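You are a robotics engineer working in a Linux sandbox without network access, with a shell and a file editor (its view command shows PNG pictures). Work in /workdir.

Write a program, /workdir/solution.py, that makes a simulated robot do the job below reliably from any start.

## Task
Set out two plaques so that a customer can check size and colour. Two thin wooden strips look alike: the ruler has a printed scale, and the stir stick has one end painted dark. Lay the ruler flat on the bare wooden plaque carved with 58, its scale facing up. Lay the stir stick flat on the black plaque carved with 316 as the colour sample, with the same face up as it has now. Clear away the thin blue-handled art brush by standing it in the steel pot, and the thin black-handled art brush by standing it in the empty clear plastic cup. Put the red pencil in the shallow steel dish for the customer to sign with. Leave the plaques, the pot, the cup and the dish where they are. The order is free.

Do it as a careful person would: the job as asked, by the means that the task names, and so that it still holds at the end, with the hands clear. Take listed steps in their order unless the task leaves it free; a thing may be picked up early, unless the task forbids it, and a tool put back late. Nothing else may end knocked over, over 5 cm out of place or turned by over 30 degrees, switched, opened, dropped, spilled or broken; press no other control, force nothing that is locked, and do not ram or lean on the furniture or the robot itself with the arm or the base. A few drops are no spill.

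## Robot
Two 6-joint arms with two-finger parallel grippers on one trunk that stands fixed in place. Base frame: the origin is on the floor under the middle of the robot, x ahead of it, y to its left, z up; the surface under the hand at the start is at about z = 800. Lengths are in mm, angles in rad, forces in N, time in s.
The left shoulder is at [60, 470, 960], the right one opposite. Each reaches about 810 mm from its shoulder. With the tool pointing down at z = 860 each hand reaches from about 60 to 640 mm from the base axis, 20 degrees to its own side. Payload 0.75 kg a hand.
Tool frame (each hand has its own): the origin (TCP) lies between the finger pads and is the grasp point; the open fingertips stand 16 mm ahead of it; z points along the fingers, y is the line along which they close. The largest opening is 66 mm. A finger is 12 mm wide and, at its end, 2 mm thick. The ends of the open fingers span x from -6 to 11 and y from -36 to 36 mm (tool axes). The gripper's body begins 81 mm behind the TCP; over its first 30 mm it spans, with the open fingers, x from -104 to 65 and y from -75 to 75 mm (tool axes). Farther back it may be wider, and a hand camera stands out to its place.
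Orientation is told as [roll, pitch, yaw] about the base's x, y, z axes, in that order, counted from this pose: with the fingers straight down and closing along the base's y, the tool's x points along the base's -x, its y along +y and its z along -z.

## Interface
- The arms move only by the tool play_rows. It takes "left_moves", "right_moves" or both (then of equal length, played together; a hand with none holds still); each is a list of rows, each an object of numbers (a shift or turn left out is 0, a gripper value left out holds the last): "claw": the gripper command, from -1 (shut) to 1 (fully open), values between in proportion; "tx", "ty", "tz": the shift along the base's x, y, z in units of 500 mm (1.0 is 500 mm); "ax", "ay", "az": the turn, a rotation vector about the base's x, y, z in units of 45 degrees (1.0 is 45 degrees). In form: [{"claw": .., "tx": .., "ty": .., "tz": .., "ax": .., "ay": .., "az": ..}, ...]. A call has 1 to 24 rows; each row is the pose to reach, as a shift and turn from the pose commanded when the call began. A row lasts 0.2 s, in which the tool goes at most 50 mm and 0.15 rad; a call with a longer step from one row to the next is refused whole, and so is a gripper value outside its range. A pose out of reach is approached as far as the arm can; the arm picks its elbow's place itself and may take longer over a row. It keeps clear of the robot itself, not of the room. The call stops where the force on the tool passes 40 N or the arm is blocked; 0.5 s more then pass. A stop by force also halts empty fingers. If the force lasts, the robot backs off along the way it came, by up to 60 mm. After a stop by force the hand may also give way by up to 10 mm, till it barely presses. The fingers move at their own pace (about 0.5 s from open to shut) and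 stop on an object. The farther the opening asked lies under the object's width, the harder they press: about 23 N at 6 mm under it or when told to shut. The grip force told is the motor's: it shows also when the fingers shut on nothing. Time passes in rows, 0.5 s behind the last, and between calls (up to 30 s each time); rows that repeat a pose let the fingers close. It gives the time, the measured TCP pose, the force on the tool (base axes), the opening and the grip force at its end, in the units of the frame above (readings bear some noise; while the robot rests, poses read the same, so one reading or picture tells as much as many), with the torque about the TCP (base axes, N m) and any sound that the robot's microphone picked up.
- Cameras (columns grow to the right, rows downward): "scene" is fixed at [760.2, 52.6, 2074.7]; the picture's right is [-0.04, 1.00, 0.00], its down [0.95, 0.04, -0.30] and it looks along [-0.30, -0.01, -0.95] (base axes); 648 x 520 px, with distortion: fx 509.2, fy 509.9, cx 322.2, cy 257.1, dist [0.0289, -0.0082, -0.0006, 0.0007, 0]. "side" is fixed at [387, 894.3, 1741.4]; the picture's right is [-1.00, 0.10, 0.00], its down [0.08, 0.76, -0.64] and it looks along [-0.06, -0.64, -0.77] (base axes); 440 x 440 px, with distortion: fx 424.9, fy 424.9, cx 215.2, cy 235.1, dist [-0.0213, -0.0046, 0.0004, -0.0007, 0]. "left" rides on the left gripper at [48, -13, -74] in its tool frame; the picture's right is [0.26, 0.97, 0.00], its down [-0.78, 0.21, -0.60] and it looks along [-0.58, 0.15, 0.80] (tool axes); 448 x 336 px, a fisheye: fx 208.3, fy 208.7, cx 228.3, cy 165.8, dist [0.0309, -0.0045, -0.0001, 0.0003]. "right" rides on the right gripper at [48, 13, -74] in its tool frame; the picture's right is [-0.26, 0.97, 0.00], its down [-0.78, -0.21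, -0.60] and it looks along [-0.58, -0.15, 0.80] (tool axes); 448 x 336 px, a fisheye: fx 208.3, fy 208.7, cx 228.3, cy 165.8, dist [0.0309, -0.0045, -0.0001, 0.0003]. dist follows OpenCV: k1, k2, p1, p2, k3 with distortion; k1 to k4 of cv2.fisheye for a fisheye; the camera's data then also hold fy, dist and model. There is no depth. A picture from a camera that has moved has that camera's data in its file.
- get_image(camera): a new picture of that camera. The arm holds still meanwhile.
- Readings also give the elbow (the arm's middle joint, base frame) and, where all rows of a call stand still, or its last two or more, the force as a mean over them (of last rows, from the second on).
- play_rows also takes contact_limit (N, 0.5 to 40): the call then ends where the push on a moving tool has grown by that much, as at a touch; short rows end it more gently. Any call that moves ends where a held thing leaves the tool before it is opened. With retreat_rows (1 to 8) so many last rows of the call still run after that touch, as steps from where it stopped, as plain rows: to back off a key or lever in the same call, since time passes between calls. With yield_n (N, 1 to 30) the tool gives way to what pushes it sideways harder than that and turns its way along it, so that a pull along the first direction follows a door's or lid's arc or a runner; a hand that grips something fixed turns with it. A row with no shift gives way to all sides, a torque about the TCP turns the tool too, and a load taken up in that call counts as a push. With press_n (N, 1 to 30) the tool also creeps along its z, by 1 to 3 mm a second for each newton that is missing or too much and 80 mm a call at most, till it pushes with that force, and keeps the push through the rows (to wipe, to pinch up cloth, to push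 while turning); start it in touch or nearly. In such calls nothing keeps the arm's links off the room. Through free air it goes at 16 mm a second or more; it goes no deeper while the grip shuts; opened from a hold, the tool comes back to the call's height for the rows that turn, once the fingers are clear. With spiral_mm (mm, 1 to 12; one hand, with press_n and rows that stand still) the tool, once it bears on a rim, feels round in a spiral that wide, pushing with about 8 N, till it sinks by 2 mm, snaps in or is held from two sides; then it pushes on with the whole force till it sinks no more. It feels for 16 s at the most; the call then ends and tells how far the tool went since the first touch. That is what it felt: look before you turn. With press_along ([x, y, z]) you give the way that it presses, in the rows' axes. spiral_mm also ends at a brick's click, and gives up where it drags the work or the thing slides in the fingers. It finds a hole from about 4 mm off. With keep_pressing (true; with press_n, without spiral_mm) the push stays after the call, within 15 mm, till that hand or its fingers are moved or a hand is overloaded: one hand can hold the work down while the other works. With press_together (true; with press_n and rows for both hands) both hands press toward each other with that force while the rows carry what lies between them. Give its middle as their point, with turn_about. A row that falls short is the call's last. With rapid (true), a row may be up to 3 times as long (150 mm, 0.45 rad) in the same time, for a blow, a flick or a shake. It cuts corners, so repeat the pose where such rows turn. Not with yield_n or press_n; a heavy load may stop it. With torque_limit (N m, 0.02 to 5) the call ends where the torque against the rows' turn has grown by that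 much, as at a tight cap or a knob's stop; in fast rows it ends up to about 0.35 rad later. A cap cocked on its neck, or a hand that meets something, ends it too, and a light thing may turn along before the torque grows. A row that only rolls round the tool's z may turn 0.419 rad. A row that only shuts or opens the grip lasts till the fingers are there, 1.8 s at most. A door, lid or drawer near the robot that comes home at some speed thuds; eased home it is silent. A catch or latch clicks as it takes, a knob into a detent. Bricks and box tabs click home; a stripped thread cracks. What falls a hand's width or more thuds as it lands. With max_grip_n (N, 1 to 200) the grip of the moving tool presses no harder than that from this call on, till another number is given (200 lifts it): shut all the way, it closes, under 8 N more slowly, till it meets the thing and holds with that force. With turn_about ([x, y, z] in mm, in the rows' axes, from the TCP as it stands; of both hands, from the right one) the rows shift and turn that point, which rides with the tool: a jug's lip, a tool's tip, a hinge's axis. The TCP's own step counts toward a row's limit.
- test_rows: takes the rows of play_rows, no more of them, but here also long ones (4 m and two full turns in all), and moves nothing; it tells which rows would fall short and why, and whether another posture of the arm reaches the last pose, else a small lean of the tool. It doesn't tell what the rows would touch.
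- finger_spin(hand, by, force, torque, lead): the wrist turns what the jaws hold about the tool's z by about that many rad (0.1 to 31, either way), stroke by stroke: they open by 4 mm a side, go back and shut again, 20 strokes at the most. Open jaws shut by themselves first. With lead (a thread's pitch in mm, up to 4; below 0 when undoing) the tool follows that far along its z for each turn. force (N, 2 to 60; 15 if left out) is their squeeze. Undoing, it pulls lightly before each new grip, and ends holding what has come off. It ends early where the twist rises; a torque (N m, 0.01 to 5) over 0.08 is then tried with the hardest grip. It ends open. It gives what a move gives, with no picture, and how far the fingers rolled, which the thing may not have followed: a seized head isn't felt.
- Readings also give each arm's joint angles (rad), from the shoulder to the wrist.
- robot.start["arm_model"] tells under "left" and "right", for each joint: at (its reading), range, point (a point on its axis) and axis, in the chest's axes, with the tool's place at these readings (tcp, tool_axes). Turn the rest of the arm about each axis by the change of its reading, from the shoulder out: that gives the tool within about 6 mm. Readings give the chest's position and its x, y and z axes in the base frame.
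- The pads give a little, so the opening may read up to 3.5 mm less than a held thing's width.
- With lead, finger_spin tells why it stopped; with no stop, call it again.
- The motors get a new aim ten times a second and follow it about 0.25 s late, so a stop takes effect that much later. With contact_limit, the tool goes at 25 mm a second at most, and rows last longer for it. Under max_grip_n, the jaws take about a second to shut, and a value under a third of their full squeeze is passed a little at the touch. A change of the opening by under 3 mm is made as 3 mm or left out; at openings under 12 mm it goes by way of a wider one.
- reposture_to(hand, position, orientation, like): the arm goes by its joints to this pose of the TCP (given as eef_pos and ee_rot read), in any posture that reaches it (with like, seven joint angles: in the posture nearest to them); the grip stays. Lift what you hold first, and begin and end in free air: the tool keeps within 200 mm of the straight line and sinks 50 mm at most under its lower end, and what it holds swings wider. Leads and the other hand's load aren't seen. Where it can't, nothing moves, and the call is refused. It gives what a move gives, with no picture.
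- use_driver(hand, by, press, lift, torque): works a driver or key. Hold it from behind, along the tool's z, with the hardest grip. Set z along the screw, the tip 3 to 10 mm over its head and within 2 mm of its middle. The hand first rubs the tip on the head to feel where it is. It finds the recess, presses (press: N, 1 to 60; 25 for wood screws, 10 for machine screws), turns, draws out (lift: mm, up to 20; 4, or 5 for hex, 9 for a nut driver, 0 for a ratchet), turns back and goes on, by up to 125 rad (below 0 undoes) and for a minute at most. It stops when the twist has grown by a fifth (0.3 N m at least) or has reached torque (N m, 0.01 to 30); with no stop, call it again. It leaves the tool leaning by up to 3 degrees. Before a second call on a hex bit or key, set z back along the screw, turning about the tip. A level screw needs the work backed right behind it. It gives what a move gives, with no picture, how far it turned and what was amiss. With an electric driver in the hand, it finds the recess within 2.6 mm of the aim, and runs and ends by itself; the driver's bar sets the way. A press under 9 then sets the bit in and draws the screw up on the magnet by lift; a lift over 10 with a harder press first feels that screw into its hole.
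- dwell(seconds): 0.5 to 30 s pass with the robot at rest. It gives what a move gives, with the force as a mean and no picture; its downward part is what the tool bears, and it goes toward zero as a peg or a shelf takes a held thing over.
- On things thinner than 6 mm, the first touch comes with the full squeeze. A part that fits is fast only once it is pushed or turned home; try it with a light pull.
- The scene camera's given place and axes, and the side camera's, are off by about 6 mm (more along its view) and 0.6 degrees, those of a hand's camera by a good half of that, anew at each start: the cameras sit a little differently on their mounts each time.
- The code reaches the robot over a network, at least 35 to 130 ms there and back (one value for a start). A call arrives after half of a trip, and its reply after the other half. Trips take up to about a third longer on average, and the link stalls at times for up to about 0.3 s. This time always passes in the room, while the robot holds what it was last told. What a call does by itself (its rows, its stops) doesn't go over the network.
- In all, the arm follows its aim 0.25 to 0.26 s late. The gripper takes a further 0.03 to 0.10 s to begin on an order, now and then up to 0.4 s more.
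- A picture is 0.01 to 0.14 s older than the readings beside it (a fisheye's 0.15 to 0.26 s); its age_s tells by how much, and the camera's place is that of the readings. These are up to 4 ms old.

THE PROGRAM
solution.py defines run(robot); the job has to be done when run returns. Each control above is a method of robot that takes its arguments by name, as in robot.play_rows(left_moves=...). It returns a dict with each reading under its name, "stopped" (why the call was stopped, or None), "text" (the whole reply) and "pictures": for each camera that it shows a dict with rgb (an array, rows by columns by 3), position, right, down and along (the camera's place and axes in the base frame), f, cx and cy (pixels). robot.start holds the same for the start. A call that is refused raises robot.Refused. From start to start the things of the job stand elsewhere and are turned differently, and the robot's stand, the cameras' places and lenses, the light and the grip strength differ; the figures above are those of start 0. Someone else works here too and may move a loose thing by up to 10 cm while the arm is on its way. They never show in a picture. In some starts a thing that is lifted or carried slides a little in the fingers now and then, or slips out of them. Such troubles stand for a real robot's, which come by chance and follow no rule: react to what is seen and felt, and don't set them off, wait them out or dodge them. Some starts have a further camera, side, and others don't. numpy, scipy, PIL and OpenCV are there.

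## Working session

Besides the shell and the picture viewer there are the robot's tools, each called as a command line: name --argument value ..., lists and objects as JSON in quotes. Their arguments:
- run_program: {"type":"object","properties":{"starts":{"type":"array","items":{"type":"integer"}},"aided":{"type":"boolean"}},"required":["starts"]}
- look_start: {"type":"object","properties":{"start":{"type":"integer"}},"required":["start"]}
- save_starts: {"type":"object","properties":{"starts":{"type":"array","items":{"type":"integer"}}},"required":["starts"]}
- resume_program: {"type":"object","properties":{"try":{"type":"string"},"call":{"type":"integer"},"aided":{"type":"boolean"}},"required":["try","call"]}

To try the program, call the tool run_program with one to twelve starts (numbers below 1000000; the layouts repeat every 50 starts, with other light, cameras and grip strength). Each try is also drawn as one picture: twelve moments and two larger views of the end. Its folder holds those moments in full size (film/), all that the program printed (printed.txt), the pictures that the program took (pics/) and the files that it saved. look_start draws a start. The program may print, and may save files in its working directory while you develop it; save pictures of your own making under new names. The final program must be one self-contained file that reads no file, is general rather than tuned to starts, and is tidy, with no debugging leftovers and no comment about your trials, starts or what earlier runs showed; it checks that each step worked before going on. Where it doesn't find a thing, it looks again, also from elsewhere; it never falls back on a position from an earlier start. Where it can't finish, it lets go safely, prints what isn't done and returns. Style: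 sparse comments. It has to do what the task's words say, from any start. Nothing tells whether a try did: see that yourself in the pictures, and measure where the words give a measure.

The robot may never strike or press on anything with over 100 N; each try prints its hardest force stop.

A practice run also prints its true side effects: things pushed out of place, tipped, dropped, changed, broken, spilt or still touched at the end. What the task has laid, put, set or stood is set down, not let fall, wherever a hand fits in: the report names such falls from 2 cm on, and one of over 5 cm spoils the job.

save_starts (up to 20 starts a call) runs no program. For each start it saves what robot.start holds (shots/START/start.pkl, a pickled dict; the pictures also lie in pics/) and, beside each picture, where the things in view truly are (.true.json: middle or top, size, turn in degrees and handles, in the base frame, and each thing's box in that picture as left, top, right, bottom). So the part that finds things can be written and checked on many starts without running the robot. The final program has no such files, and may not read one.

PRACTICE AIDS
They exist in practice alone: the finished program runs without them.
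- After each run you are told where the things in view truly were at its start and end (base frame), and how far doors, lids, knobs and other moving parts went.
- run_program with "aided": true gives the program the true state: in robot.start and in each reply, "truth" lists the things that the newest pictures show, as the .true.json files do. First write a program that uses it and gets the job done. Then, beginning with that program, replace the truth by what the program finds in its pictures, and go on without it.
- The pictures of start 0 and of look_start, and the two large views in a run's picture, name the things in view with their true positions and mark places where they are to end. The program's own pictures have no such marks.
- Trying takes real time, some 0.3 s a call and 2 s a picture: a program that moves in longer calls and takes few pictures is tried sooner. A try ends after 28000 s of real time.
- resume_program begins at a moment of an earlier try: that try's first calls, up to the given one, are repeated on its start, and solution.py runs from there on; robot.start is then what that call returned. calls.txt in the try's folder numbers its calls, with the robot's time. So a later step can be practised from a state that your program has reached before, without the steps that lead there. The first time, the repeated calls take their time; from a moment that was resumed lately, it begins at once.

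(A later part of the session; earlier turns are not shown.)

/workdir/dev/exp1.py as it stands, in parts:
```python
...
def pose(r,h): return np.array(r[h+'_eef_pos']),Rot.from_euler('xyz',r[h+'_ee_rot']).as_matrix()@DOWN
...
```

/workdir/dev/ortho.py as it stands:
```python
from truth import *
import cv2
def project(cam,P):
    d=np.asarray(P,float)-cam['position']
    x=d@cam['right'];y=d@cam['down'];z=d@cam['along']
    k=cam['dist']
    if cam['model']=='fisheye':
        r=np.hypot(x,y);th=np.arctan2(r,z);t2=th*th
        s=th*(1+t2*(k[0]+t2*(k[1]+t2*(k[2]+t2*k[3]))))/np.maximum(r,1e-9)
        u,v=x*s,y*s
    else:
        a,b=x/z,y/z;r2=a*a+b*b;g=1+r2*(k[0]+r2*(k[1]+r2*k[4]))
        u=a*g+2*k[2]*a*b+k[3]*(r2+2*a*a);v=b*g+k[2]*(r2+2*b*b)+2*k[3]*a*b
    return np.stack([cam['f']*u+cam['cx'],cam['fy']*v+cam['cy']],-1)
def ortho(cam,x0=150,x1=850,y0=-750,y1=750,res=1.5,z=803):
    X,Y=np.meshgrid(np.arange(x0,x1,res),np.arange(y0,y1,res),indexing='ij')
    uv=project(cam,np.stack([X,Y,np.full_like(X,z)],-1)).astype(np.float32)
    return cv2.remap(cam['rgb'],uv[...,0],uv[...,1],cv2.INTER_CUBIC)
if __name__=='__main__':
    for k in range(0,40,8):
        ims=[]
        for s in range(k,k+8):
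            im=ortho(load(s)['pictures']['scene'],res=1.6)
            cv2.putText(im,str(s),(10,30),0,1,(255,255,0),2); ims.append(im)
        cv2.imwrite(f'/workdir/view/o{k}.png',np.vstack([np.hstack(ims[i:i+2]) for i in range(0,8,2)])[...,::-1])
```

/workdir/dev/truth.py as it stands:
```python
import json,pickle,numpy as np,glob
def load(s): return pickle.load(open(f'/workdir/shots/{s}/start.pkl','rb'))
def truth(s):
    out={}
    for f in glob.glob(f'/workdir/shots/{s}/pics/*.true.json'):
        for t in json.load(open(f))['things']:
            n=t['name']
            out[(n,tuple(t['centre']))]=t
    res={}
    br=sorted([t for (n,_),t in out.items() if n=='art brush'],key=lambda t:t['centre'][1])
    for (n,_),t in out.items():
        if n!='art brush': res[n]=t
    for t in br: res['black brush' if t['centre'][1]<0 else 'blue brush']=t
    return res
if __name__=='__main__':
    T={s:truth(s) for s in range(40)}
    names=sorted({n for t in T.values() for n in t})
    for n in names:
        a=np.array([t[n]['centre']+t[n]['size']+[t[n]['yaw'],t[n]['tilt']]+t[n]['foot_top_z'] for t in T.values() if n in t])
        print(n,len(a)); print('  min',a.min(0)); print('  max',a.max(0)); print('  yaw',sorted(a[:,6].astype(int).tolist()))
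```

```bash
cd /workdir/runs/003_start0; ls . film pics | head -80; head -60 printed.txt | cut -c1-250; head -8 calls.txt | cut -c1-200
```

```text
.:
calls.txt
film
film.png
log.pkl
pics
printed.txt
solution.py

film:
00_0s.png
01_6s.png
02_13s.png
03_26s.png
04_33s.png
05_44s.png
06_50s.png
07_63s.png
08_69s.png
09_82s.png
10_87s.png
11_93s.png

pics:
000_left.json
000_left.png
000_right.json
000_right.png
000_scene.json
000_scene.png
000_side.json
000_side.png
004_scene.json
004_scene.png
005_side.json
005_side.png
007_right.json
007_right.png
009_right.json
009_right.png
012_right.json
012_right.png
015_right.json
015_right.png
017_right.json
017_right.png
020_right.json
020_right.png
022_right.json
022_right.png
025_right.json
025_right.png
028_right.json
028_right.png
031_right.json
031_right.png
034_right.json
034_right.png
036_right.json
036_right.png
038_right.json
038_right.png
042_left.json
042_left.png
044_left.json
044_left.png
047_left.json
047_left.png
050_left.json
050_left.png
052_left.json
052_left.png
055_left.json
055_left.png
057_left.json
057_left.png
060_left.json
060_left.png
063_left.json
063_left.png
[-0.09790958  0.5567907   0.35390729] 0.0016634831263047448 [-0.0005569  -0.00342633  0.00394831  0.00028754 -0.00227085  0.00047504]
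[-0.5836157  -0.29858345  0.56977728] 0.0029806180478243 [ 1.64432713e-03 -3.49832071e-03  2.79972104e-03 -2.03511476e-03
 -1.59912580e-03  3.29548399e-05]
left t 2.8 cmd [ 105.  225. 1100.] err [-1.   1.4  2.3] [0.45 1.31 0.47] dq [-0.81  0.33 -0.72  1.2   1.11 -0.24] F [4.0, -11.4, 8.7] open 65.9 None []
right t 5.6 cmd [ 105. -225. 1100.] err [-0.7  0.3  2.7] [-0.9   1.1  -0.47] dq [-0.47  0.84 -1.35  0.92  1.56  0.05] F [3.3, 10.1, 7.3] open 65.9 None []
clock: 5.6
left_eef_pos: [103.6, 226.7, 1101.8]
left_ee_rot: [-0.021, 0.012, -1.384]
left_force: [3.7, -9.3, 6.0]
left_ft_torque: [0.39, -0.04, 0.02]
left_opening: 65.9
left_grip_force: 0.1
left_joint angles: [1.377, -0.353, 0.0, 1.791, 0.021, 1.716, -0.005]
left_elbow: [51.1, 517.1, 1262.2]
right_eef_pos: [104.3, -224.7, 1102.7]
right_ee_rot: [0.016, 0.019, 1.382]
right_force: [3.3, 10.1, 7.3]
right_ft_torque: [-0.37, -0.04, -0.06]
right_opening: 65.9
right_grip_force: 0.1
right_joint angles: [1.381, -0.342, 0.0, 1.778, 0.016, 1.724, 0.0]
right_elbow: [52.1, -513.0, 1263.0]
right joints allow a turn about the tool's z of: [2.967, -2.967]
chest position: [0.1, 0.0, 960.0]
chest axes: [[1.0, 0.0, 0.0], [0.0, 1.0, 0.0], [0.0, 0.0, 1.0]]
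taken
right t 8.8 cmd [ 420. -400. 1000.] err [-6.5  0.4  3.1] [0.46 0.52 0.11] dq [-0.12 -0.99  0.6   0.69  0.75 -0.4 ] F [-12.0, -2.0, -2.8] open 65.9 None []
right t 10.1 cmd [ 420. -400.  920.] err [-3.9  0.2  7.8] [ 0.69 -0.4  -0.11] dq [-0.23 -1.49  0.4   0.57  0.71 -0.4 ] F [1.5, -0.1, 4.7] open 65.9 None []
right t 13.4 cmd [ 420. -400.  920.] err [-4.  -2.5  4. ] [ 0.57  1.6  -0.09] dq [-0.69 -0.11 -0.69  0.92  2.31 -1.1 ] F [-11.9, -1.8, -2.3] open 65.9 None []
right t 18.9 cmd [ 420. -400.  920.] err [-2.9 -2.8 -1.2] [-0.8   0.29 -0.01] dq [-0.   -0.11  0.4  -0.69  0.08  0.3 ] F [1.2, -0.2, -0.7] open 65.9 None []
right t 20.1 cmd [ 420. -400.  860.] err [-2.  -2.1  6.5] [-0.57 -0.8  -0.01] dq [ 0.11 -1.44  0.57 -0.8   0.15  0.52] F [1.9, -0.8, 5.6] open 65.9 None []
right t 25.6 cmd [ 420. -400.  860.] err [-4.5 -2.9  3.9] [ 0.41  1.6  -0.61] dq [-0.69 -0.3  -0.4   0.69  2.22 -0.53] F [-8.8, -2.9, -0.2] open 65.9 None []
right t 27.6 cmd [ 570. -380.  880.] err [-5.3 -1.  -0.2] [ 0.29  1.89 -0.27] dq [-0.21  0.29 -0.5   0.57  1.95 -0.11] F [-19.9, -1.8, -1.6] open 65.9 None []
right t 33.0 cmd [ 570. -380.  880.] err [-6.1 -3.3 -9.2] [-0.8   1.32 -0.14] dq [ 0.02  0.29  1.33 -0.57 -0.22  0.2 ] F [-7.8, -3.0, -3.0] open 65.9 None []
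right t 38.5 cmd [ 330. -450.  880.] err [-3.4  0.1  0.1] [ 0.4   2.58 -0.09] dq [-0.34  1.14 -1.33  0.57  2.79 -0.64] F [11.7, 1.8, -2.1] open 65.9 None []
right t 41.8 cmd [ 330. -300. 1100.] err [ 1.3 -0.8 -5. ] [-0.17  1.32  0.12] dq [-0.57  0.95 -0.06  0.57  0.28 -0.68] F [1.6, 0.0, -7.3] open 65.9 None []
right t 43.0 cmd [ 330. -300. 1100.] err [ 1.2 -0.1 -4.6] [-0.12  1.2   0.17] dq [-0.51  0.89 -0.06  0.52  0.28 -0.57] F [2.6, -0.1, -6.9] open 42.9 None []
right t 44.3 cmd [ 330. -300. 1100.] err [ 1.2 -0.2 -4.1] [-0.12  1.09  0.17] dq [-0.51  0.89 -0.17  0.52  0.28 -0.57] F [6.5, 3.1, -1.3] open 19.8 None []
right t 45.6 cmd [ 330. -300. 1100.] err [ 1.   0.2 -3.6] [-0.12  0.97  0.29] dq [-0.28  0.77 -0.17  0.4   0.28 -0.57] F [4.3, 1.1, -3.2] open 0.0 None []
right t 47.1 cmd [ 330. -300. 1100.] err [ 1.   0.2 -3.2] [-0.12  1.03  0.12] dq [-0.28  0.77 -0.17  0.4   0.28 -0.4 ] F [2.5, 2.2, -4.6] open 65.6 None []
right t 50.0 cmd [ 105. -225. 1100.] err [2.2 0.2 1. ] [-0.45  1.02 -0.35] dq [-1.27  0.61 -0.72  0.92  0.76 -0.87] F [3.0, 11.5, 5.3] open 65.6 None []
left t 52.8 cmd [ 420.  200. 1000.] err [-4.   3.2  2. ] [-0.23  0.46 -0.4 ] dq [-0.26 -0.83  0.8   0.52  0.33 -0.77] F [-12.3, 9.0, -3.4] open 65.9 None []
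left t 54.1 cmd [420. 200. 920.] err [-0.2  0.3  7.1] [-0.69 -0.23 -0.12] dq [-0.26 -0.79 -0.1   0.52  0.28 -0.54] F [2.2, -1.6, 5.8] open 65.9 None []
left t 57.4 cmd [420. 200. 920.] err [-3.5  3.1  3.2] [-0.    1.78  0.22] dq [-0.54 -0.1  -0.5   1.09  2.   -0.67] F [-13.8, 10.0, -3.0] open 65.9 None []
left t 62.7 cmd [420. 200. 920.] err [-3.   3.5 -2. ] [ 1.35  0.05 -0.13] dq [ 0.32 -0.1   0.48 -1.09  0.4   0.53] F [-5.8, 4.7, -2.5] open 65.9 None []
left t 64.0 cmd [420. 200. 860.] err [-0.7  1.2  7. ] [ 0.68 -0.76 -0.08] dq [ 0.32 -0.87 -0.07 -0.97  0.74  0.64] F [2.4, -2.1, 5.3] open 65.9 None []
left t 69.3 cmd [420. 200. 860.] err [-3.8  3.2  3.7] [-0.17  1.37  0.1 ] dq [-0.49 -0.47  0.16  0.97  1.37 -0.84] F [-14.1, 8.4, 0.0] open 65.9 None []
left t 71.0 cmd [550. 180. 880.] err [-2.2  0.4  1.6] [-0.11  1.83 -0.01] dq [-0.31  1.25 -2.52  0.97  2.9  -0.32] F [-27.1, 15.5, -2.8] open 65.9 None []
left t 76.3 cmd [550. 180. 880.] err [ -4.6   4.6 -15.8] [ 1.73  1.21 -0.17] dq [ 0.09  0.73  1.77 -0.8  -0.48 -0.04] F [22.9, -14.2, 1.8] open 65.9 None []
left t 81.5 cmd [330. 300. 880.] err [-3.3  4.5 -0.4] [0.4  2.58 0.23] dq [-0.97  0.62 -0.77  1.2   2.53 -1.61] F [11.4, -7.7, -2.0] open 65.9 None []
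left t 84.9 cmd [ 330.  300. 1100.] err [ 1.3 -0.1 -6.3] [ 0.    1.43 -0.17] dq [-0.57  0.95  0.17  0.8   0.11 -0.68] F [1.5, 0.7, -8.7] open 65.9 None []
left t 86.0 cmd [ 330.  300. 1100.] err [ 1.3  0.  -5.6] [ 0.12  1.2  -0.17] dq [-0.51  0.95  0.17  0.57  0.11 -0.68] F [2.5, -0.7, -5.8] open 42.9 None []
left t 87.3 cmd [ 330.  300. 1100.] err [ 1.5  0.1 -5.1] [ 0.12  1.09 -0.29] dq [-0.4   0.89  0.06  0.52  0.11 -0.68] F [2.8, -1.4, -5.4] open 19.8 None []
left t 88.6 cmd [ 330.  300. 1100.] err [ 1.1  0.3 -4.6] [0.17 1.09 0.06] dq [-0.4   0.89 -0.06  0.52  0.28 -0.28] F [-0.1, 0.5, -8.4] open 0.0 None []
left t 90.1 cmd [ 330.  300. 1100.] err [ 0.9  0.  -4.3] [0.11 1.09 0.06] dq [-0.4   0.77 -0.06  0.52  0.28 -0.28] F [5.2, -1.8, 0.4] open 65.9 None []
left t 93.0 cmd [ 105.  225. 1100.] err [ 1.9 -1.7  4.1] [0.33 1.05 0.35] dq [-1.21  0.84 -1.52  0.97  1.16 -0.75] F [3.1, -12.2, 5.3] open 65.9 None []
1 2.8 s play_rows
2 5.6 s play_rows
3 5.7 s get_image
4 5.8 s get_image
5 8.8 s play_rows
6 8.9 s get_image
7 10.1 s play_rows
8 10.2 s get_image
```

View /workdir/runs/003_start0/film.png

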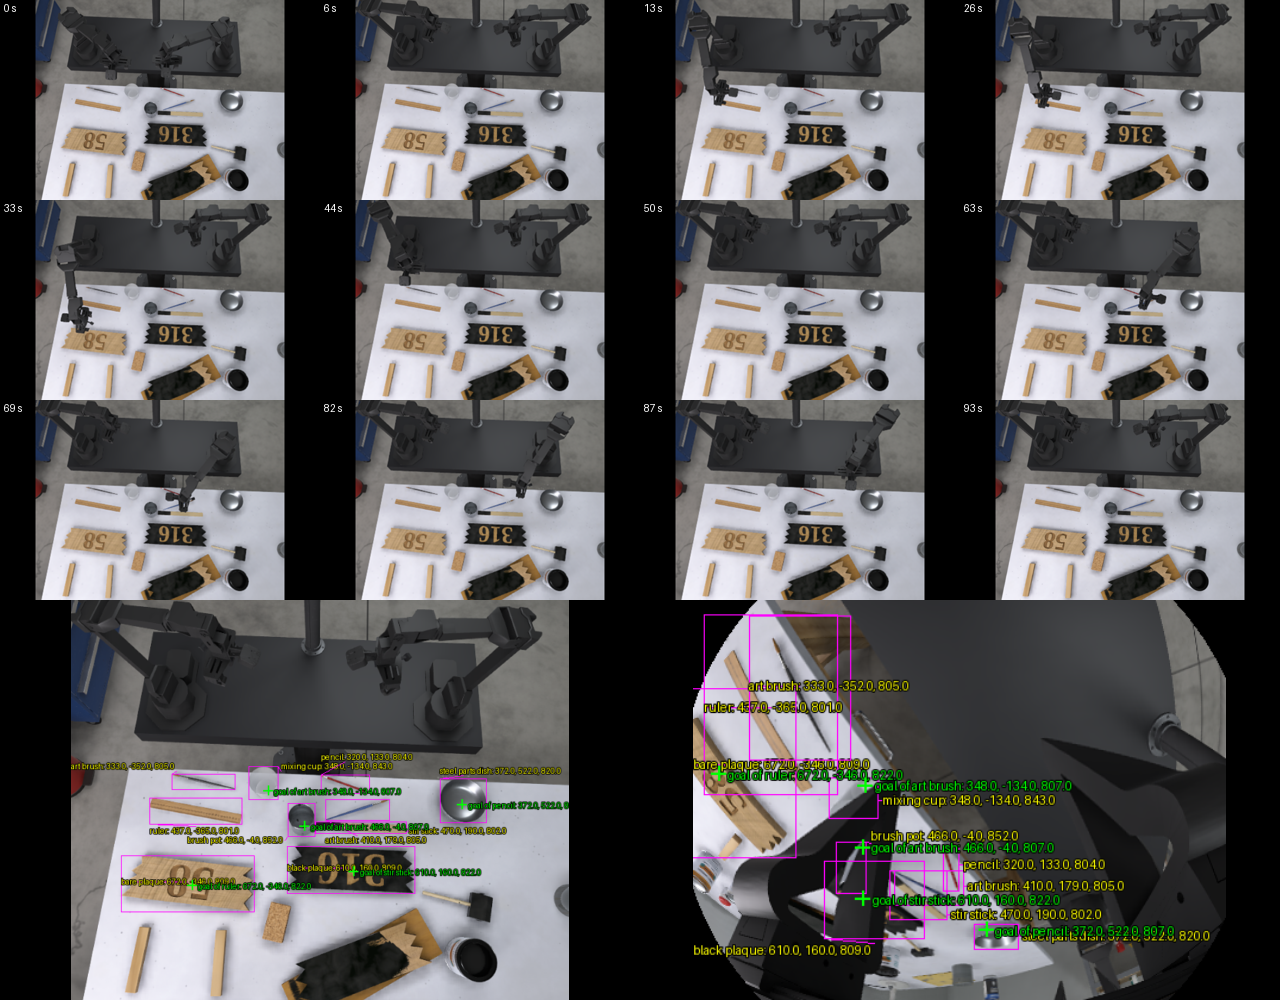

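```bash
cd /workdir/dev; python3 -c "
from ortho import *
st,log=pickle.load(open('../runs/003_start0/log.pkl','rb'))
print(log[3][2].keys()); print(log[3][2]['text']); print(log[3][2]['truth'][:2])
ims=[r['pictures'][c]['rgb'] for t,c,r,cmd in log[2:]]
ims=ims[:12]+[ims[i] for i in (15,17,18,19)]
cv2.imwrite('../view/h.png',np.vstack([np.hstack(ims[i:i+4]) for i in range(0,16,4)])[...,::-1])
"
```

```text
dict_keys(['stopped', 'text', 'taken', 'truth', 'pictures'])
taken
[{'name': 'ruler', 'centre': [437.0, -365.0, 801.0], 'size': [312.0, 34.0, 3.0], 'yaw': -98.0, 'tilt': 0, 'foot_top_z': [800.0, 803.0]}, {'name': 'bare plaque', 'centre': [672.0, -346.0, 809.0], 'size': [399.0, 130.0, 19.0], 'yaw': -94.0, 'tilt': 0, 'foot_top_z': [800.0, 819.0]}]
```

View /workdir/view/h.png

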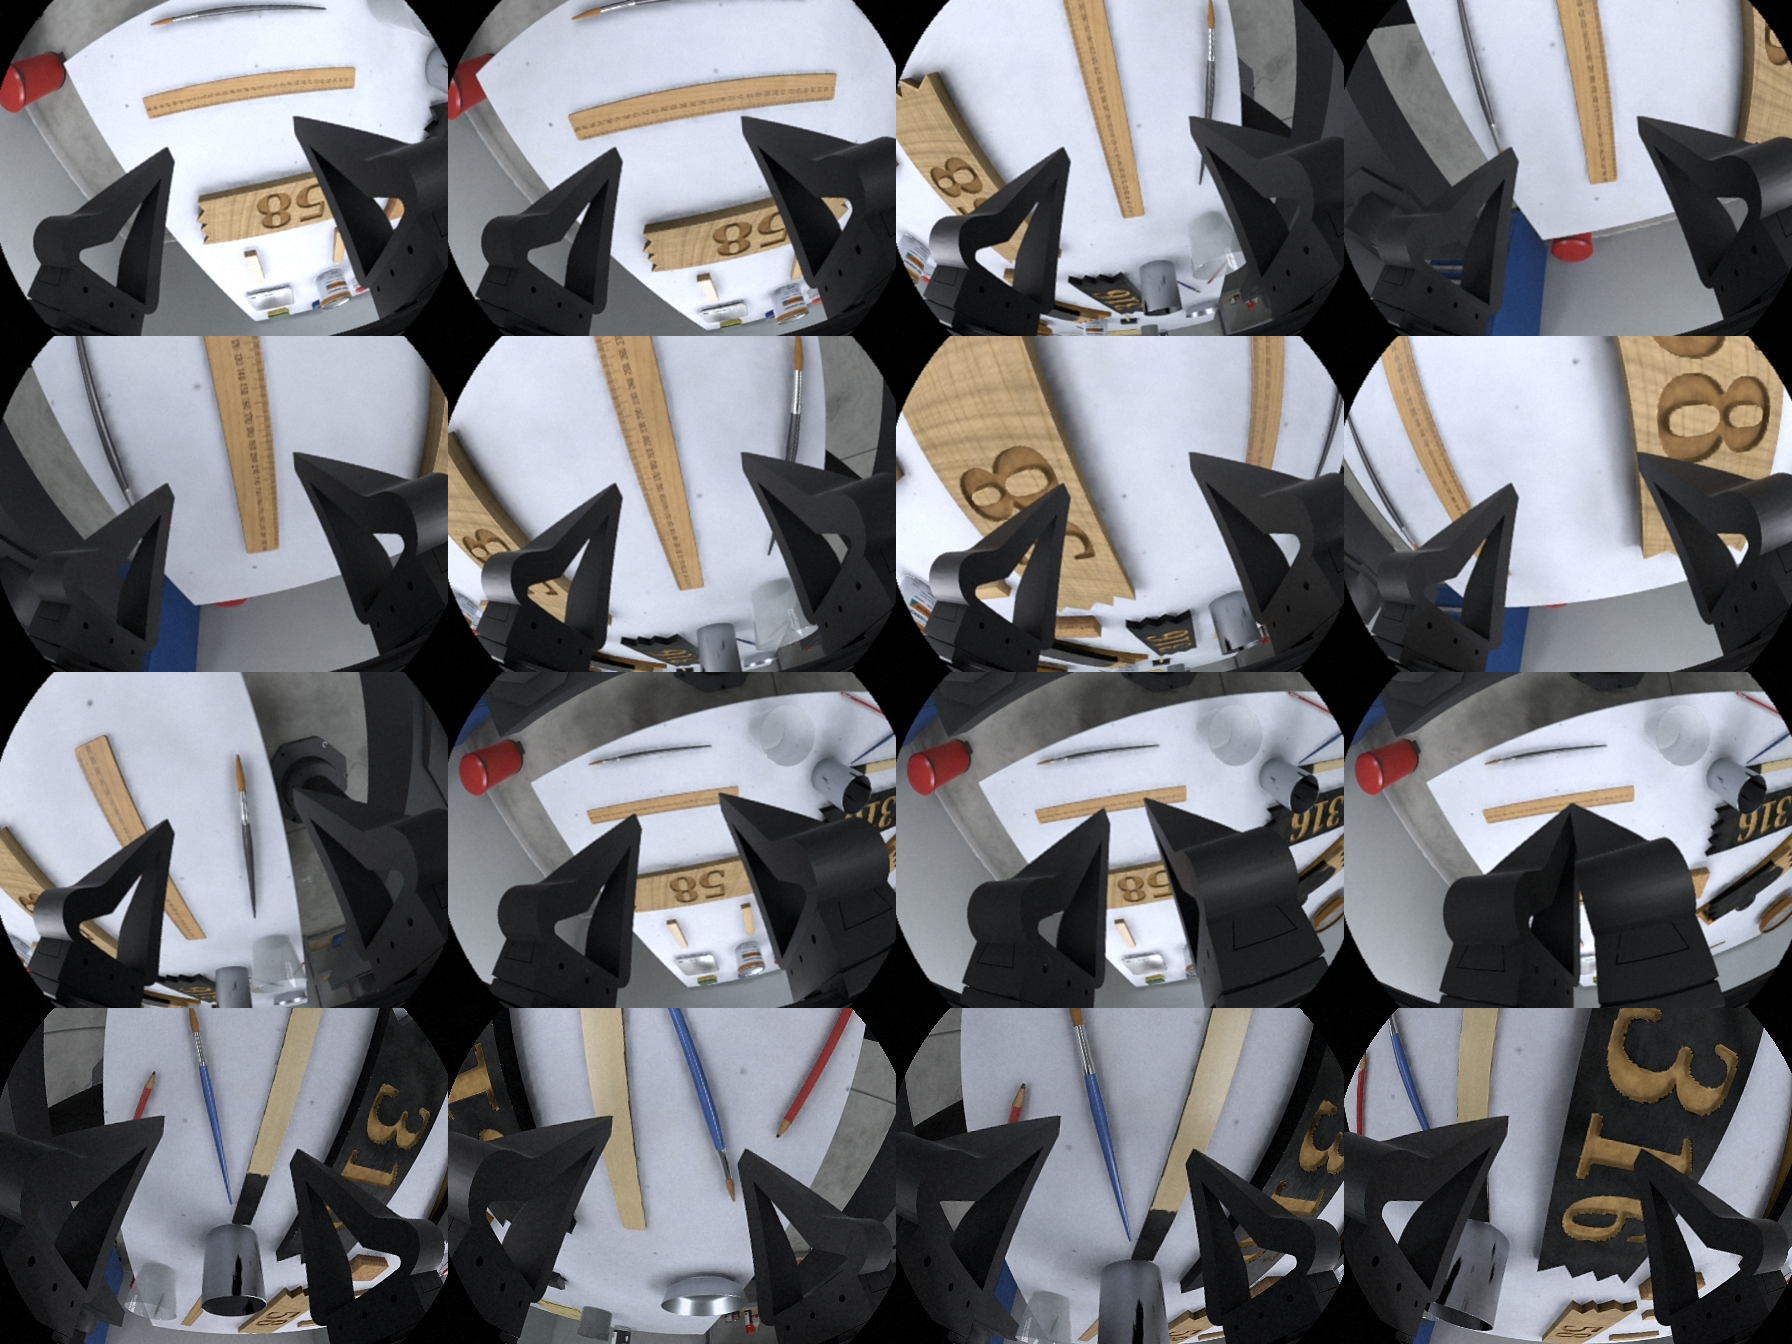

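```bash
cd /workdir/dev; cat > fing.py <<'E'
from ortho import *
from exp1 import pose
for h in ('left','right'):
    d=load(0); p,R=pose(d,h); c=d['pictures'][h]
    print(h,(R.T@(c['position']-p)).round(2),(R.T@np.array([c['right'],c['down'],c['along']]).T).T.round(4).tolist())
    A=[]
    for s in range(40):
        d=load(s); p,R=pose(d,h); c=d['pictures'][h]
        A.append(np.r_[R.T@(c['position']-p),R.T@c['right'],R.T@c['along'],c['f'],c['fy'],c['cx'],c['cy'],c['dist'],d[h+'_opening']])
    A=np.array(A); print(A.mean(0).round(4)); print(A.std(0).round(4))
st,log=pickle.load(open('../runs/003_start0/log.pkl','rb'))
ims=[]
for i in (3,17):
    t,h,r,cmd=log[i]; c=dict(r['pictures'][h])
    d=load(0); p,R=pose(d,h); c0=d['pictures'][h]
    for k in('right','down','along'): c[k]=R.T@c0[k]
    c['position']=R.T@(c0['position']-p)
    im=cv2.resize(c['rgb'],None,fx=4,fy=4,interpolation=cv2.INTER_CUBIC)
    im=(255*(im/255.)**.6).astype(np.uint8)
    for y in(-33,33):
        for P in ([-6,y,16],[6,y,16],[0,y,0]):
            u=(project(c,P)+.5)*4-.5; cv2.circle(im,tuple(u.round().astype(int).tolist()),3,(255,0,0),-1)
    ims.append(im[400:1000,200:1600])
cv2.imwrite('../view/h.png',np.vstack(ims)[...,::-1])
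E
python3 fing.py
```

```text
left [ 49.13 -12.81 -73.54] [[0.2561, 0.9666, -0.0001], [-0.7746, 0.2053, -0.5981], [-0.5782, 0.1533, 0.8013]]
[ 4.87485e+01 -1.29868e+01 -7.34866e+01  2.56100e-01  9.66700e-01
 -1.00000e-04 -5.76600e-01  1.52900e-01  8.02600e-01  2.08300e+02
  2.08700e+02  2.28300e+02  1.65800e+02  3.09000e-02 -4.50000e-03
 -1.00000e-04  3.00000e-04  6.59900e+01]
[5.593e-01 5.572e-01 2.502e-01 1.000e-03 3.000e-04 9.000e-04 8.000e-04
 1.100e-03 7.000e-04 0.000e+00 0.000e+00 0.000e+00 0.000e+00 0.000e+00
 0.000e+00 0.000e+00 0.000e+00 6.240e-02]
right [ 48.75  12.72 -74.97] [[-0.2556, 0.9668, 0.0009], [-0.7759, -0.2045, -0.5968], [-0.5768, -0.1533, 0.8023]]
[ 4.85194e+01  1.27884e+01 -7.47811e+01 -2.56100e-01  9.66600e-01
 -0.00000e+00 -5.76800e-01 -1.52800e-01  8.02500e-01  2.08300e+02
  2.08700e+02  2.28300e+02  1.65800e+02  3.09000e-02 -4.50000e-03
 -1.00000e-04  3.00000e-04  6.59900e+01]
[3.146e-01 2.278e-01 3.535e-01 9.000e-04 2.000e-04 9.000e-04 8.000e-04
 9.000e-04 6.000e-04 0.000e+00 0.000e+00 0.000e+00 0.000e+00 0.000e+00
 0.000e+00 0.000e+00 0.000e+00 6.240e-02]
```

View /workdir/view/h.png

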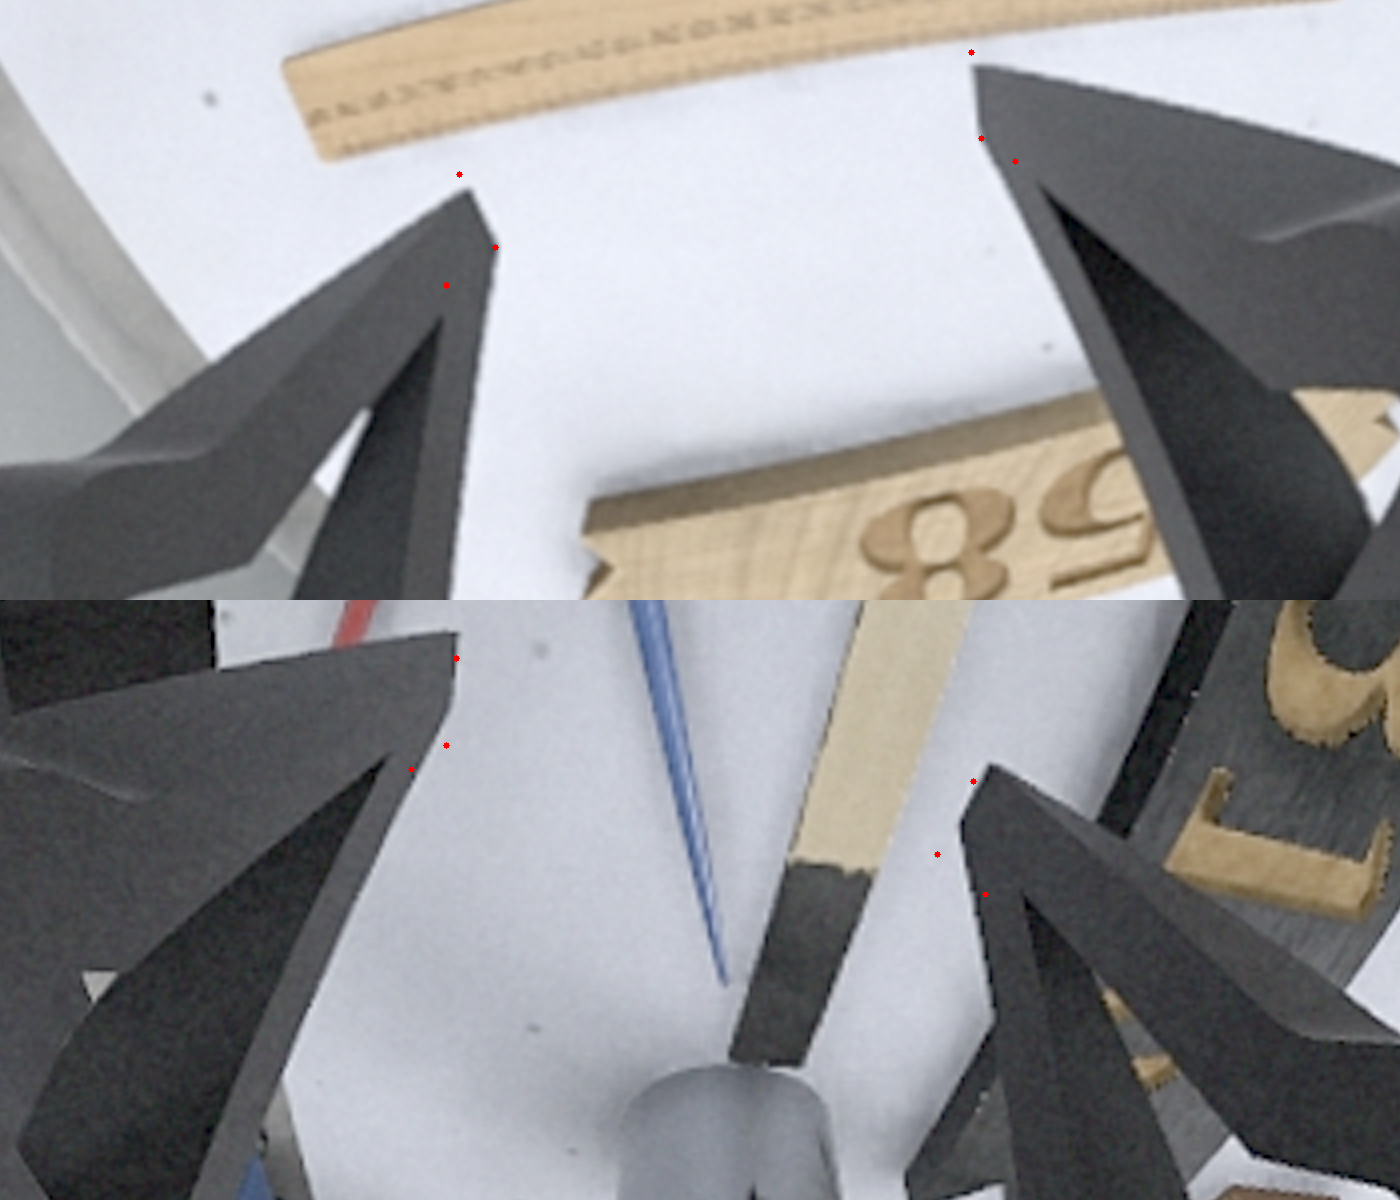

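```bash
cd /workdir/dev; cat > fing2.py <<'E'
from ortho import *
from scipy.optimize import least_squares
from scipy.spatial.transform import Rotation as Rot
from scipy.ndimage import map_coordinates,gaussian_filter1d
def toolcam(h,c):
    g=1 if h=='right' else -1
    c=dict(c); c['position']=np.array([48.6,12.9*g,-74.1]); c['right']=np.array([-.2561*g,.96665,0]); c['along']=np.array([-.5767,-.15285*g,.80255]); c['down']=np.cross(c['along'],c['right']); return c
views=[]
for s in range(40):
    d=load(s)
    for h in('left','right'): views.append((s*2+(h=='right'),toolcam(h,d['pictures'][h]),33.))
st,log=pickle.load(open('../runs/003_start0/log.pkl','rb'))
cl=[l for l in log if l[0]=='claw']
for (t,h,r,cmd),w in zip(cl,[42.9,19.8,0,65.9]*2):
    if w>0: views.append((int(h=='right'),toolcam(h,r['pictures'][h]),w/2))
def segs(m,w,s):
    P=np.array([[m[0],w+m[1],m[2]],[m[3],w+m[4],-15],[m[5],w+m[6],m[7]],[m[8],w+m[6],m[7]],[m[9],w+m[10],-20]])*[1,s,1]
    return [(P[0],P[1]),(P[2],P[3]),(P[3],P[4])]
def pts(m,w):
    A=[];T=[]
    for s in(-1,1):
        for (a,b),n in zip(segs(m,w,s),(8,4,8)):
            for t in np.linspace(.15,.85,n): A.append(a+(b-a)*t);T.append((b-a)/np.linalg.norm(b-a))
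    return np.array(A),np.array(T)
def moved(c,x):
    c=dict(c);R=Rot.from_rotvec(x[3:]).as_matrix(); c['position']=c['position']+x[:3]
    for k in('right','down','along'):c[k]=R@c[k]
    return c
m=np.array([-5,1,16,-12,22,-5,0,16,5,14,0.]); X=np.zeros((80,6))
for it,hw in enumerate((14,9,5,3,3)):
    obs=[]
    for i,c,w in views:
        A,T=pts(m,w); cc=moved(c,X[i]); u=project(cc,A); t=project(cc,A+T)-u; t/=np.linalg.norm(t,axis=1)[:,None]; n=np.c_[t[:,1],-t[:,0]]
        ins=project(cc,np.array([[0,s*(w+4),2] for s in(-1,1) for _ in range(20)])); n*=np.sign(((u-ins)*n).sum(1))[:,None]
        o=np.arange(-hw-2,hw+2.01,.25); S=u[:,None]+n[:,None]*o[:,None]
        pr=map_coordinates(c['rgb'].max(2).astype(float),[S[...,1],S[...,0]],order=1); g=gaussian_filter1d(pr,3,order=1,axis=1)*4
        k=g[:,8:-8].argmax(1)+8; ok=(g[np.arange(len(k)),k]>22)
        obs.append((u+n*o[k][:,None],n,ok))
    def res_i(m,x,j):
        i,c,w=views[j]; p,n,ok=obs[j]; return ((project(moved(c,x),pts(m,w)[0])-p)*n).sum(1)*ok
    for rep in range(3):
        for i in range(80):
            js=[j for j,v in enumerate(views) if v[0]==i]
            X[i]=least_squares(lambda x:np.r_[np.concatenate([res_i(m,x,j) for j in js]),x[:3]/3,x[3:]/.006],X[i],loss='soft_l1',f_scale=1,x_scale=[1,1,1,.01,.01,.01],max_nfev=6).x
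        X-=X.mean(0)
        m=least_squares(lambda m:np.r_[np.concatenate([res_i(m,X[v[0]],j) for j,v in enumerate(views)])],m,loss='soft_l1',f_scale=.5,max_nfev=6).x
    r=np.concatenate([res_i(m,X[v[0]],j) for j,v in enumerate(views)])
    print(m.round(2),np.median(np.abs(r[r!=0])).round(3),(r!=0).mean().round(2),X.std(0).round(4))
print(X[:6].round(3)); print(X[::2].mean(0).round(3),X[1::2].mean(0).round(3), np.abs(X).max(0))
E
time python3 fing2.py
```

```text
[ -9.86 -22.3   70.04  24.18 -18.99   5.53   0.38  15.52   8.91  18.66
   3.3 ] 0.997 0.61 [1.956  2.1494 4.0776 0.0323 0.0052 0.0201]
[-4.3890e+01 -2.3530e+01  1.5038e+02  2.4410e+01 -1.9660e+01  8.0700e+00
 -1.2000e-01  1.4770e+01  9.2300e+00  1.8500e+01  6.5500e+00] 0.427 0.55 [2.6706 3.168  3.1473 0.0166 0.0146 0.0316]
[-101.7   -27.31  283.16   24.22  -19.03    8.64   -0.29   14.44    9.38
   17.65   10.13] 0.218 0.55 [3.3553 2.4293 3.2099 0.0047 0.0139 0.0098]
[-16.7  -21.47  82.59  24.2  -18.44  13.39  -0.2   14.87   9.36  17.22
  12.18] 0.193 0.52 [2.8672e+00 2.3928e+00 3.0290e+00 3.0000e-03 8.7000e-03 1.2900e-02]
[ 18.17 -19.23  -1.05  24.73 -19.15  19.89  -0.74  13.87   9.83  16.96
  12.96] 0.14 0.4 [2.5852e+00 2.5631e+00 3.1103e+00 1.0000e-03 1.2000e-03 1.5500e-02]
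[[-3.4000e-01  1.6900e-01 -1.2030e+00  4.0000e-03  1.0000e-03 -4.0000e-03]
 [ 9.3840e+00 -1.1500e-01 -1.6581e+01 -1.0000e-03  6.0000e-03  4.0000e-03]
 [-6.3100e-01  1.4620e+00 -3.4100e-01  0.0000e+00  2.0000e-03 -3.0000e-03]
 [-1.1220e+00 -2.7040e+00 -5.3300e-01  1.0000e-03 -1.0000e-03 -1.0000e-03]
 [-2.9870e+00  1.8200e+00 -8.5500e-01 -1.0000e-03 -1.0000e-03 -2.0000e-03]
 [ 1.1260e+00 -1.7190e+00  2.2600e-01 -0.0000e+00  1.0000e-03 -0.0000e+00]]
[-0.243  0.856 -0.046 -0.    -0.     0.001] [ 0.243 -0.856  0.046  0.     0.    -0.001] [9.94458099e+00 7.85129758e+00 1.65811249e+01 5.97660949e-03
 6.43656640e-03 1.36696631e-01]
real	0m42.961s
user	0m48.283s
sys	0m0.371s
```

```bash
cd /workdir/dev; python3 - <<'E'
import re
s=open('fing2.py').read()
s=s.replace("m=np.array([-5,1,16,-12,22,-5,0,16,5,14,0.]); X=np.zeros((80,6))","""X=np.zeros((80,6))
lab={1:[[(166.9,146.6),(173.6,160.4),(161.6,249),(73.4,213.4)],[(293.1,115.9),(294.9,134.1),(354.6,249),(399.1,139.6)]],0:[[(163.6,107.6),(162.6,125.9),(97,249),(104.6,117)],[(297.4,140.6),(289.9,155.1),(302.6,249),(372,192)]]}
def dl(c,a,b,p):
    u=project(c,a+(b-a)*np.linspace(-.3,1.8,200)[:,None]); k=np.linalg.norm(u-p,axis=1).argmin(); k=min(k,198); t=u[k+1]-u[k]; t/=np.linalg.norm(t); return t[0]*(p-u[k])[1]-t[1]*(p-u[k])[0]
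def f0(z):
    m=z[:11];r=[]
    for i in(0,1):
        c=moved(views[i][1],np.r_[z[11+3*i:14+3*i],0,0,0])
        for s,L in zip((-1,1),lab[i]):
            S=segs(m,33,s); L=np.array(L)
            r+=list(project(c,S[1][0])-L[0])+list(project(c,S[1][1])-L[1])+[dl(c,*S[2],L[2]),dl(c,*S[0],L[3]),dl(c,*S[0],L[0])]
    return np.r_[r,z[11:]/3,(m[2]-16)*3,m[6],m[7]-16]
o=least_squares(f0,np.r_[5,1,16,12,22,5,0,16,-5,-14,0.,np.zeros(6)]); print(o.x.round(2),o.fun.round(1)); m=o.x[:11]
""").replace("for j,v in enumerate(views)])],m,","for j,v in enumerate(views)]),(m[2]-m[7])*30],m,").replace("(14,9,5,3,3)","(12,6,3,2)")
open('fing2.py','w').write(s)
E
time python3 fing2.py
```

```text
[  4.72   5.45  16.     8.21  27.26   6.53   0.06  15.95  -3.02 -29.33
  11.5   -3.04  -0.1    1.8    3.04  -0.37  -1.4 ] [ 0.5  0.2 -0.6  0.1  0.2  0.2  0.  -0.2 -0.6 -0.2  0.2  0.1  0.3 -0.2
 -0.4 -0.2 -0.1  0.3  0.2  0.3 -0.3 -0.   0.7 -0.  -0.6  0.3  0.2 -0.
 -1.  -0.   0.6  1.  -0.1 -0.5 -0.   0.1 -0. ]
[  6.65   4.62  19.59  11.74  25.71   6.33   1.5   19.47  -3.37 -18.43
   5.7 ] 0.52 0.81 [3.0056e+00 2.4784e+00 3.4792e+00 8.1000e-03 1.6000e-03 6.5000e-03]
[  5.82   7.73  19.77  13.16  21.89   6.89   1.35  19.65  -2.83 -17.69
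   5.31] 0.498 0.86 [3.2201e+00 2.3292e+00 3.2514e+00 2.1000e-03 1.4000e-03 4.3000e-03]
[  5.92   7.63  19.61  13.16  21.79   6.89   1.38  19.7   -2.85 -17.59
   5.26] 0.507 0.85 [3.2657e+00 2.3530e+00 3.2452e+00 1.9000e-03 1.0000e-03 3.9000e-03]
[  5.94   7.49  19.66  13.17  21.67   6.89   1.35  19.54  -2.85 -17.48
   5.22] 0.498 0.85 [3.2609e+00 2.3432e+00 3.2563e+00 1.9000e-03 9.0000e-04 4.0000e-03]
[[ 1.600e-01 -6.730e-01  9.560e-01  1.000e-03 -1.000e-03  6.000e-03]
 [ 6.404e+00 -6.600e-02 -2.273e+00  0.000e+00  1.000e-03  1.000e-03]
 [-1.993e+00 -6.000e-03  4.652e+00  2.000e-03  2.000e-03 -2.000e-03]
 [-1.978e+00 -2.193e+00  3.436e+00  1.000e-03 -2.000e-03 -1.000e-03]
 [-3.140e+00  9.030e-01 -1.530e-01 -2.000e-03 -1.000e-03  2.000e-03]
 [ 6.500e-02 -1.129e+00  5.772e+00  3.000e-03  0.000e+00 -3.000e-03]]
[-0.202 -0.256 -0.046 -0.001 -0.     0.002] [ 0.202  0.256  0.046  0.001  0.    -0.002] [8.97166909e+00 5.48796669e+00 1.08861823e+01 4.75351249e-03
 2.68343706e-03 1.00380172e-02]
real	0m24.943s
user	0m27.116s
sys	0m0.088s
```

```bash
cd /workdir/dev; cat >> fing2.py <<'E'
np.set_printoptions(linewidth=200,suppress=True)
R=np.array([res_i(m,X[v[0]],j) for j,v in enumerate(views)]); R[R==0]=np.nan
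for k in(0,1):
    print(np.nanmedian(R[k:80:2],0).round(1)); print(np.nanmedian(np.abs(R[k:80:2]-np.nanmedian(R[k:80:2],0)),0).round(1))
print(R[80:].round(1))
ims=[]
for j in (2,3,80,81):
    i,c,w=views[j]; im=cv2.resize(c['rgb'],None,fx=4,fy=4,interpolation=cv2.INTER_CUBIC); im=(255*(im/255.)**.6).astype(np.uint8)
    for u in project(moved(c,X[i]),pts(m,w)[0]): cv2.circle(im,tuple(((u+.5)*4-.5).round().astype(int).tolist()),2,(255,0,0),-1)
    ims.append(im[400:900,450:1400])
cv2.imwrite('../view/h.png',np.vstack([np.hstack(ims[:2]),np.hstack(ims[2:])])[...,::-1])
E
python3 fing2.py | tail -22
```

```text
 [-3.140e+00  9.030e-01 -1.530e-01 -2.000e-03 -1.000e-03  2.000e-03]
 [ 6.500e-02 -1.129e+00  5.772e+00  3.000e-03  0.000e+00 -3.000e-03]]
[-0.202 -0.256 -0.046 -0.001 -0.     0.002] [ 0.202  0.256  0.046  0.001  0.    -0.002] [8.97166909e+00 5.48796669e+00 1.08861823e+01 4.75351249e-03
 2.68343706e-03 1.00380172e-02]
[-0.2 -0.2 -0.2 -0.2 -0.2 -0.2 -0.2 -0.2  0.8  0.7  0.7  0.7  0.8  0.8  0.8  0.8  0.8  0.8  1.   1.1  0.   0.1  0.1  0.1  0.   0.1  0.   0.1 -0.6 -0.6 -0.6 -0.6 -0.7 -0.7 -0.7 -0.7 -0.5 -0.5 -0.5
 -0.5]
[0.2 0.2 0.1 0.1 0.1 0.1 0.2 0.1 0.2 0.1 0.2 0.1 0.1 0.1 0.1 0.2 0.1 0.2 0.2 0.2 0.  0.1 0.2 0.1 0.  0.1 0.1 0.2 0.1 0.2 0.2 0.2 0.  0.  0.2 0.  0.  0.  0.1 0.1]
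[-0.3 -0.3 -0.2 -0.2 -0.3 -0.  -0.2 -0.1  0.7  0.6  0.7  0.7  0.5  0.5  0.5  0.5  0.5  0.7  0.7  0.7  0.3  0.5  0.4  0.3  0.5  0.3  0.3  0.3 -0.7 -0.8 -0.8 -0.8 -0.7 -0.7 -0.5 -0.6 -0.5 -0.7 -0.5
 -0.5]
[0.2 0.  0.  0.  0.1 0.1 0.1 0.  0.  0.1 0.  0.2 0.2 0.2 0.2 0.  0.  0.2 0.1 0.1 0.2 0.2 0.1 0.2 0.2 0.2 0.2 0.2 0.2 0.1 0.1 0.2 0.2 0.1 0.2 0.2 0.2 0.1 0.1 0.1]
[[-0.2 -0.2  0.  -0.2  0.  -0.2 -0.3 -0.3 -0.  -0.  -0.  -0.   0.3  0.5  0.   0.3  0.5  nan  0.2  0.2  0.8  0.8  0.8  0.8  0.8  0.5  0.8  0.8 -1.5 -1.5 -1.5 -1.5 -1.2 -1.2 -1.  -1.  -0.7  nan -1.
  -0.5]
 [ 0.8  0.5  0.8  0.5  0.5  0.5  0.5  0.5 -1.  -0.8 -1.  -1.  -0.5 -0.5 -0.5 -0.7 -0.7  nan -0.7 -0.7  2.   2.   2.   2.   2.   2.   2.   2.  -1.9 -1.9 -1.9 -1.9 -1.9 -1.9 -1.7 -1.7 -1.7  0.3 -1.2
  -1.7]
 [-0.5 -0.7 -0.5 -0.5 -0.5 -0.7 -0.7 -0.8  0.2  0.4  0.4  0.4  0.8  0.8  1.   1.   1.   1.   0.7  1.   0.  -0.2 -0.2 -0.2 -0.2 -0.5 -0.5 -0.5 -1.  -1.  -1.  -1.  -0.5 -0.5 -0.2 -0.2 -0.   nan -0.3
  -0. ]
 [ 0.   0.5  0.   0.3  0.3  0.3  0.3  0.3 -0.2  0.  -0.2  0.   0.   0.   nan  nan  nan  nan  0.7  nan  0.3  0.   0.   0.3  0.3  0.   0.  -0.  -1.3 -1.3 -1.3 -1.  -1.2 -1.2 -1.  -1.  -1.  -1.  -1.
  -1.7]
 [ 1.8  2.   2.   2.   2.   2.   2.   2.  -1.  -1.5 -1.2 -1.  -1.5  nan  nan  nan  nan  nan  nan  nan  0.5  0.8  0.8  0.5  0.7  0.7  0.7  0.7 -2.  -2.  -2.  -2.  -1.9 -1.9 -1.9 -1.7 -1.9 -1.7 -1.9
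  -1.7]
 [-1.  -2.  -0.7 -1.2 -1.   nan  nan  nan  1.2  0.7  0.7  1.   1.   1.   nan  nan  nan  nan  1.4  nan -0.2 -0.5 -0.2 -0.5 -0.2 -0.5 -0.2 -0.5 -0.1 -0.3 -0.3 -0.3 -0.5 -0.8 -0.3 -0.  -0.  -0.   nan
  -0. ]]
```

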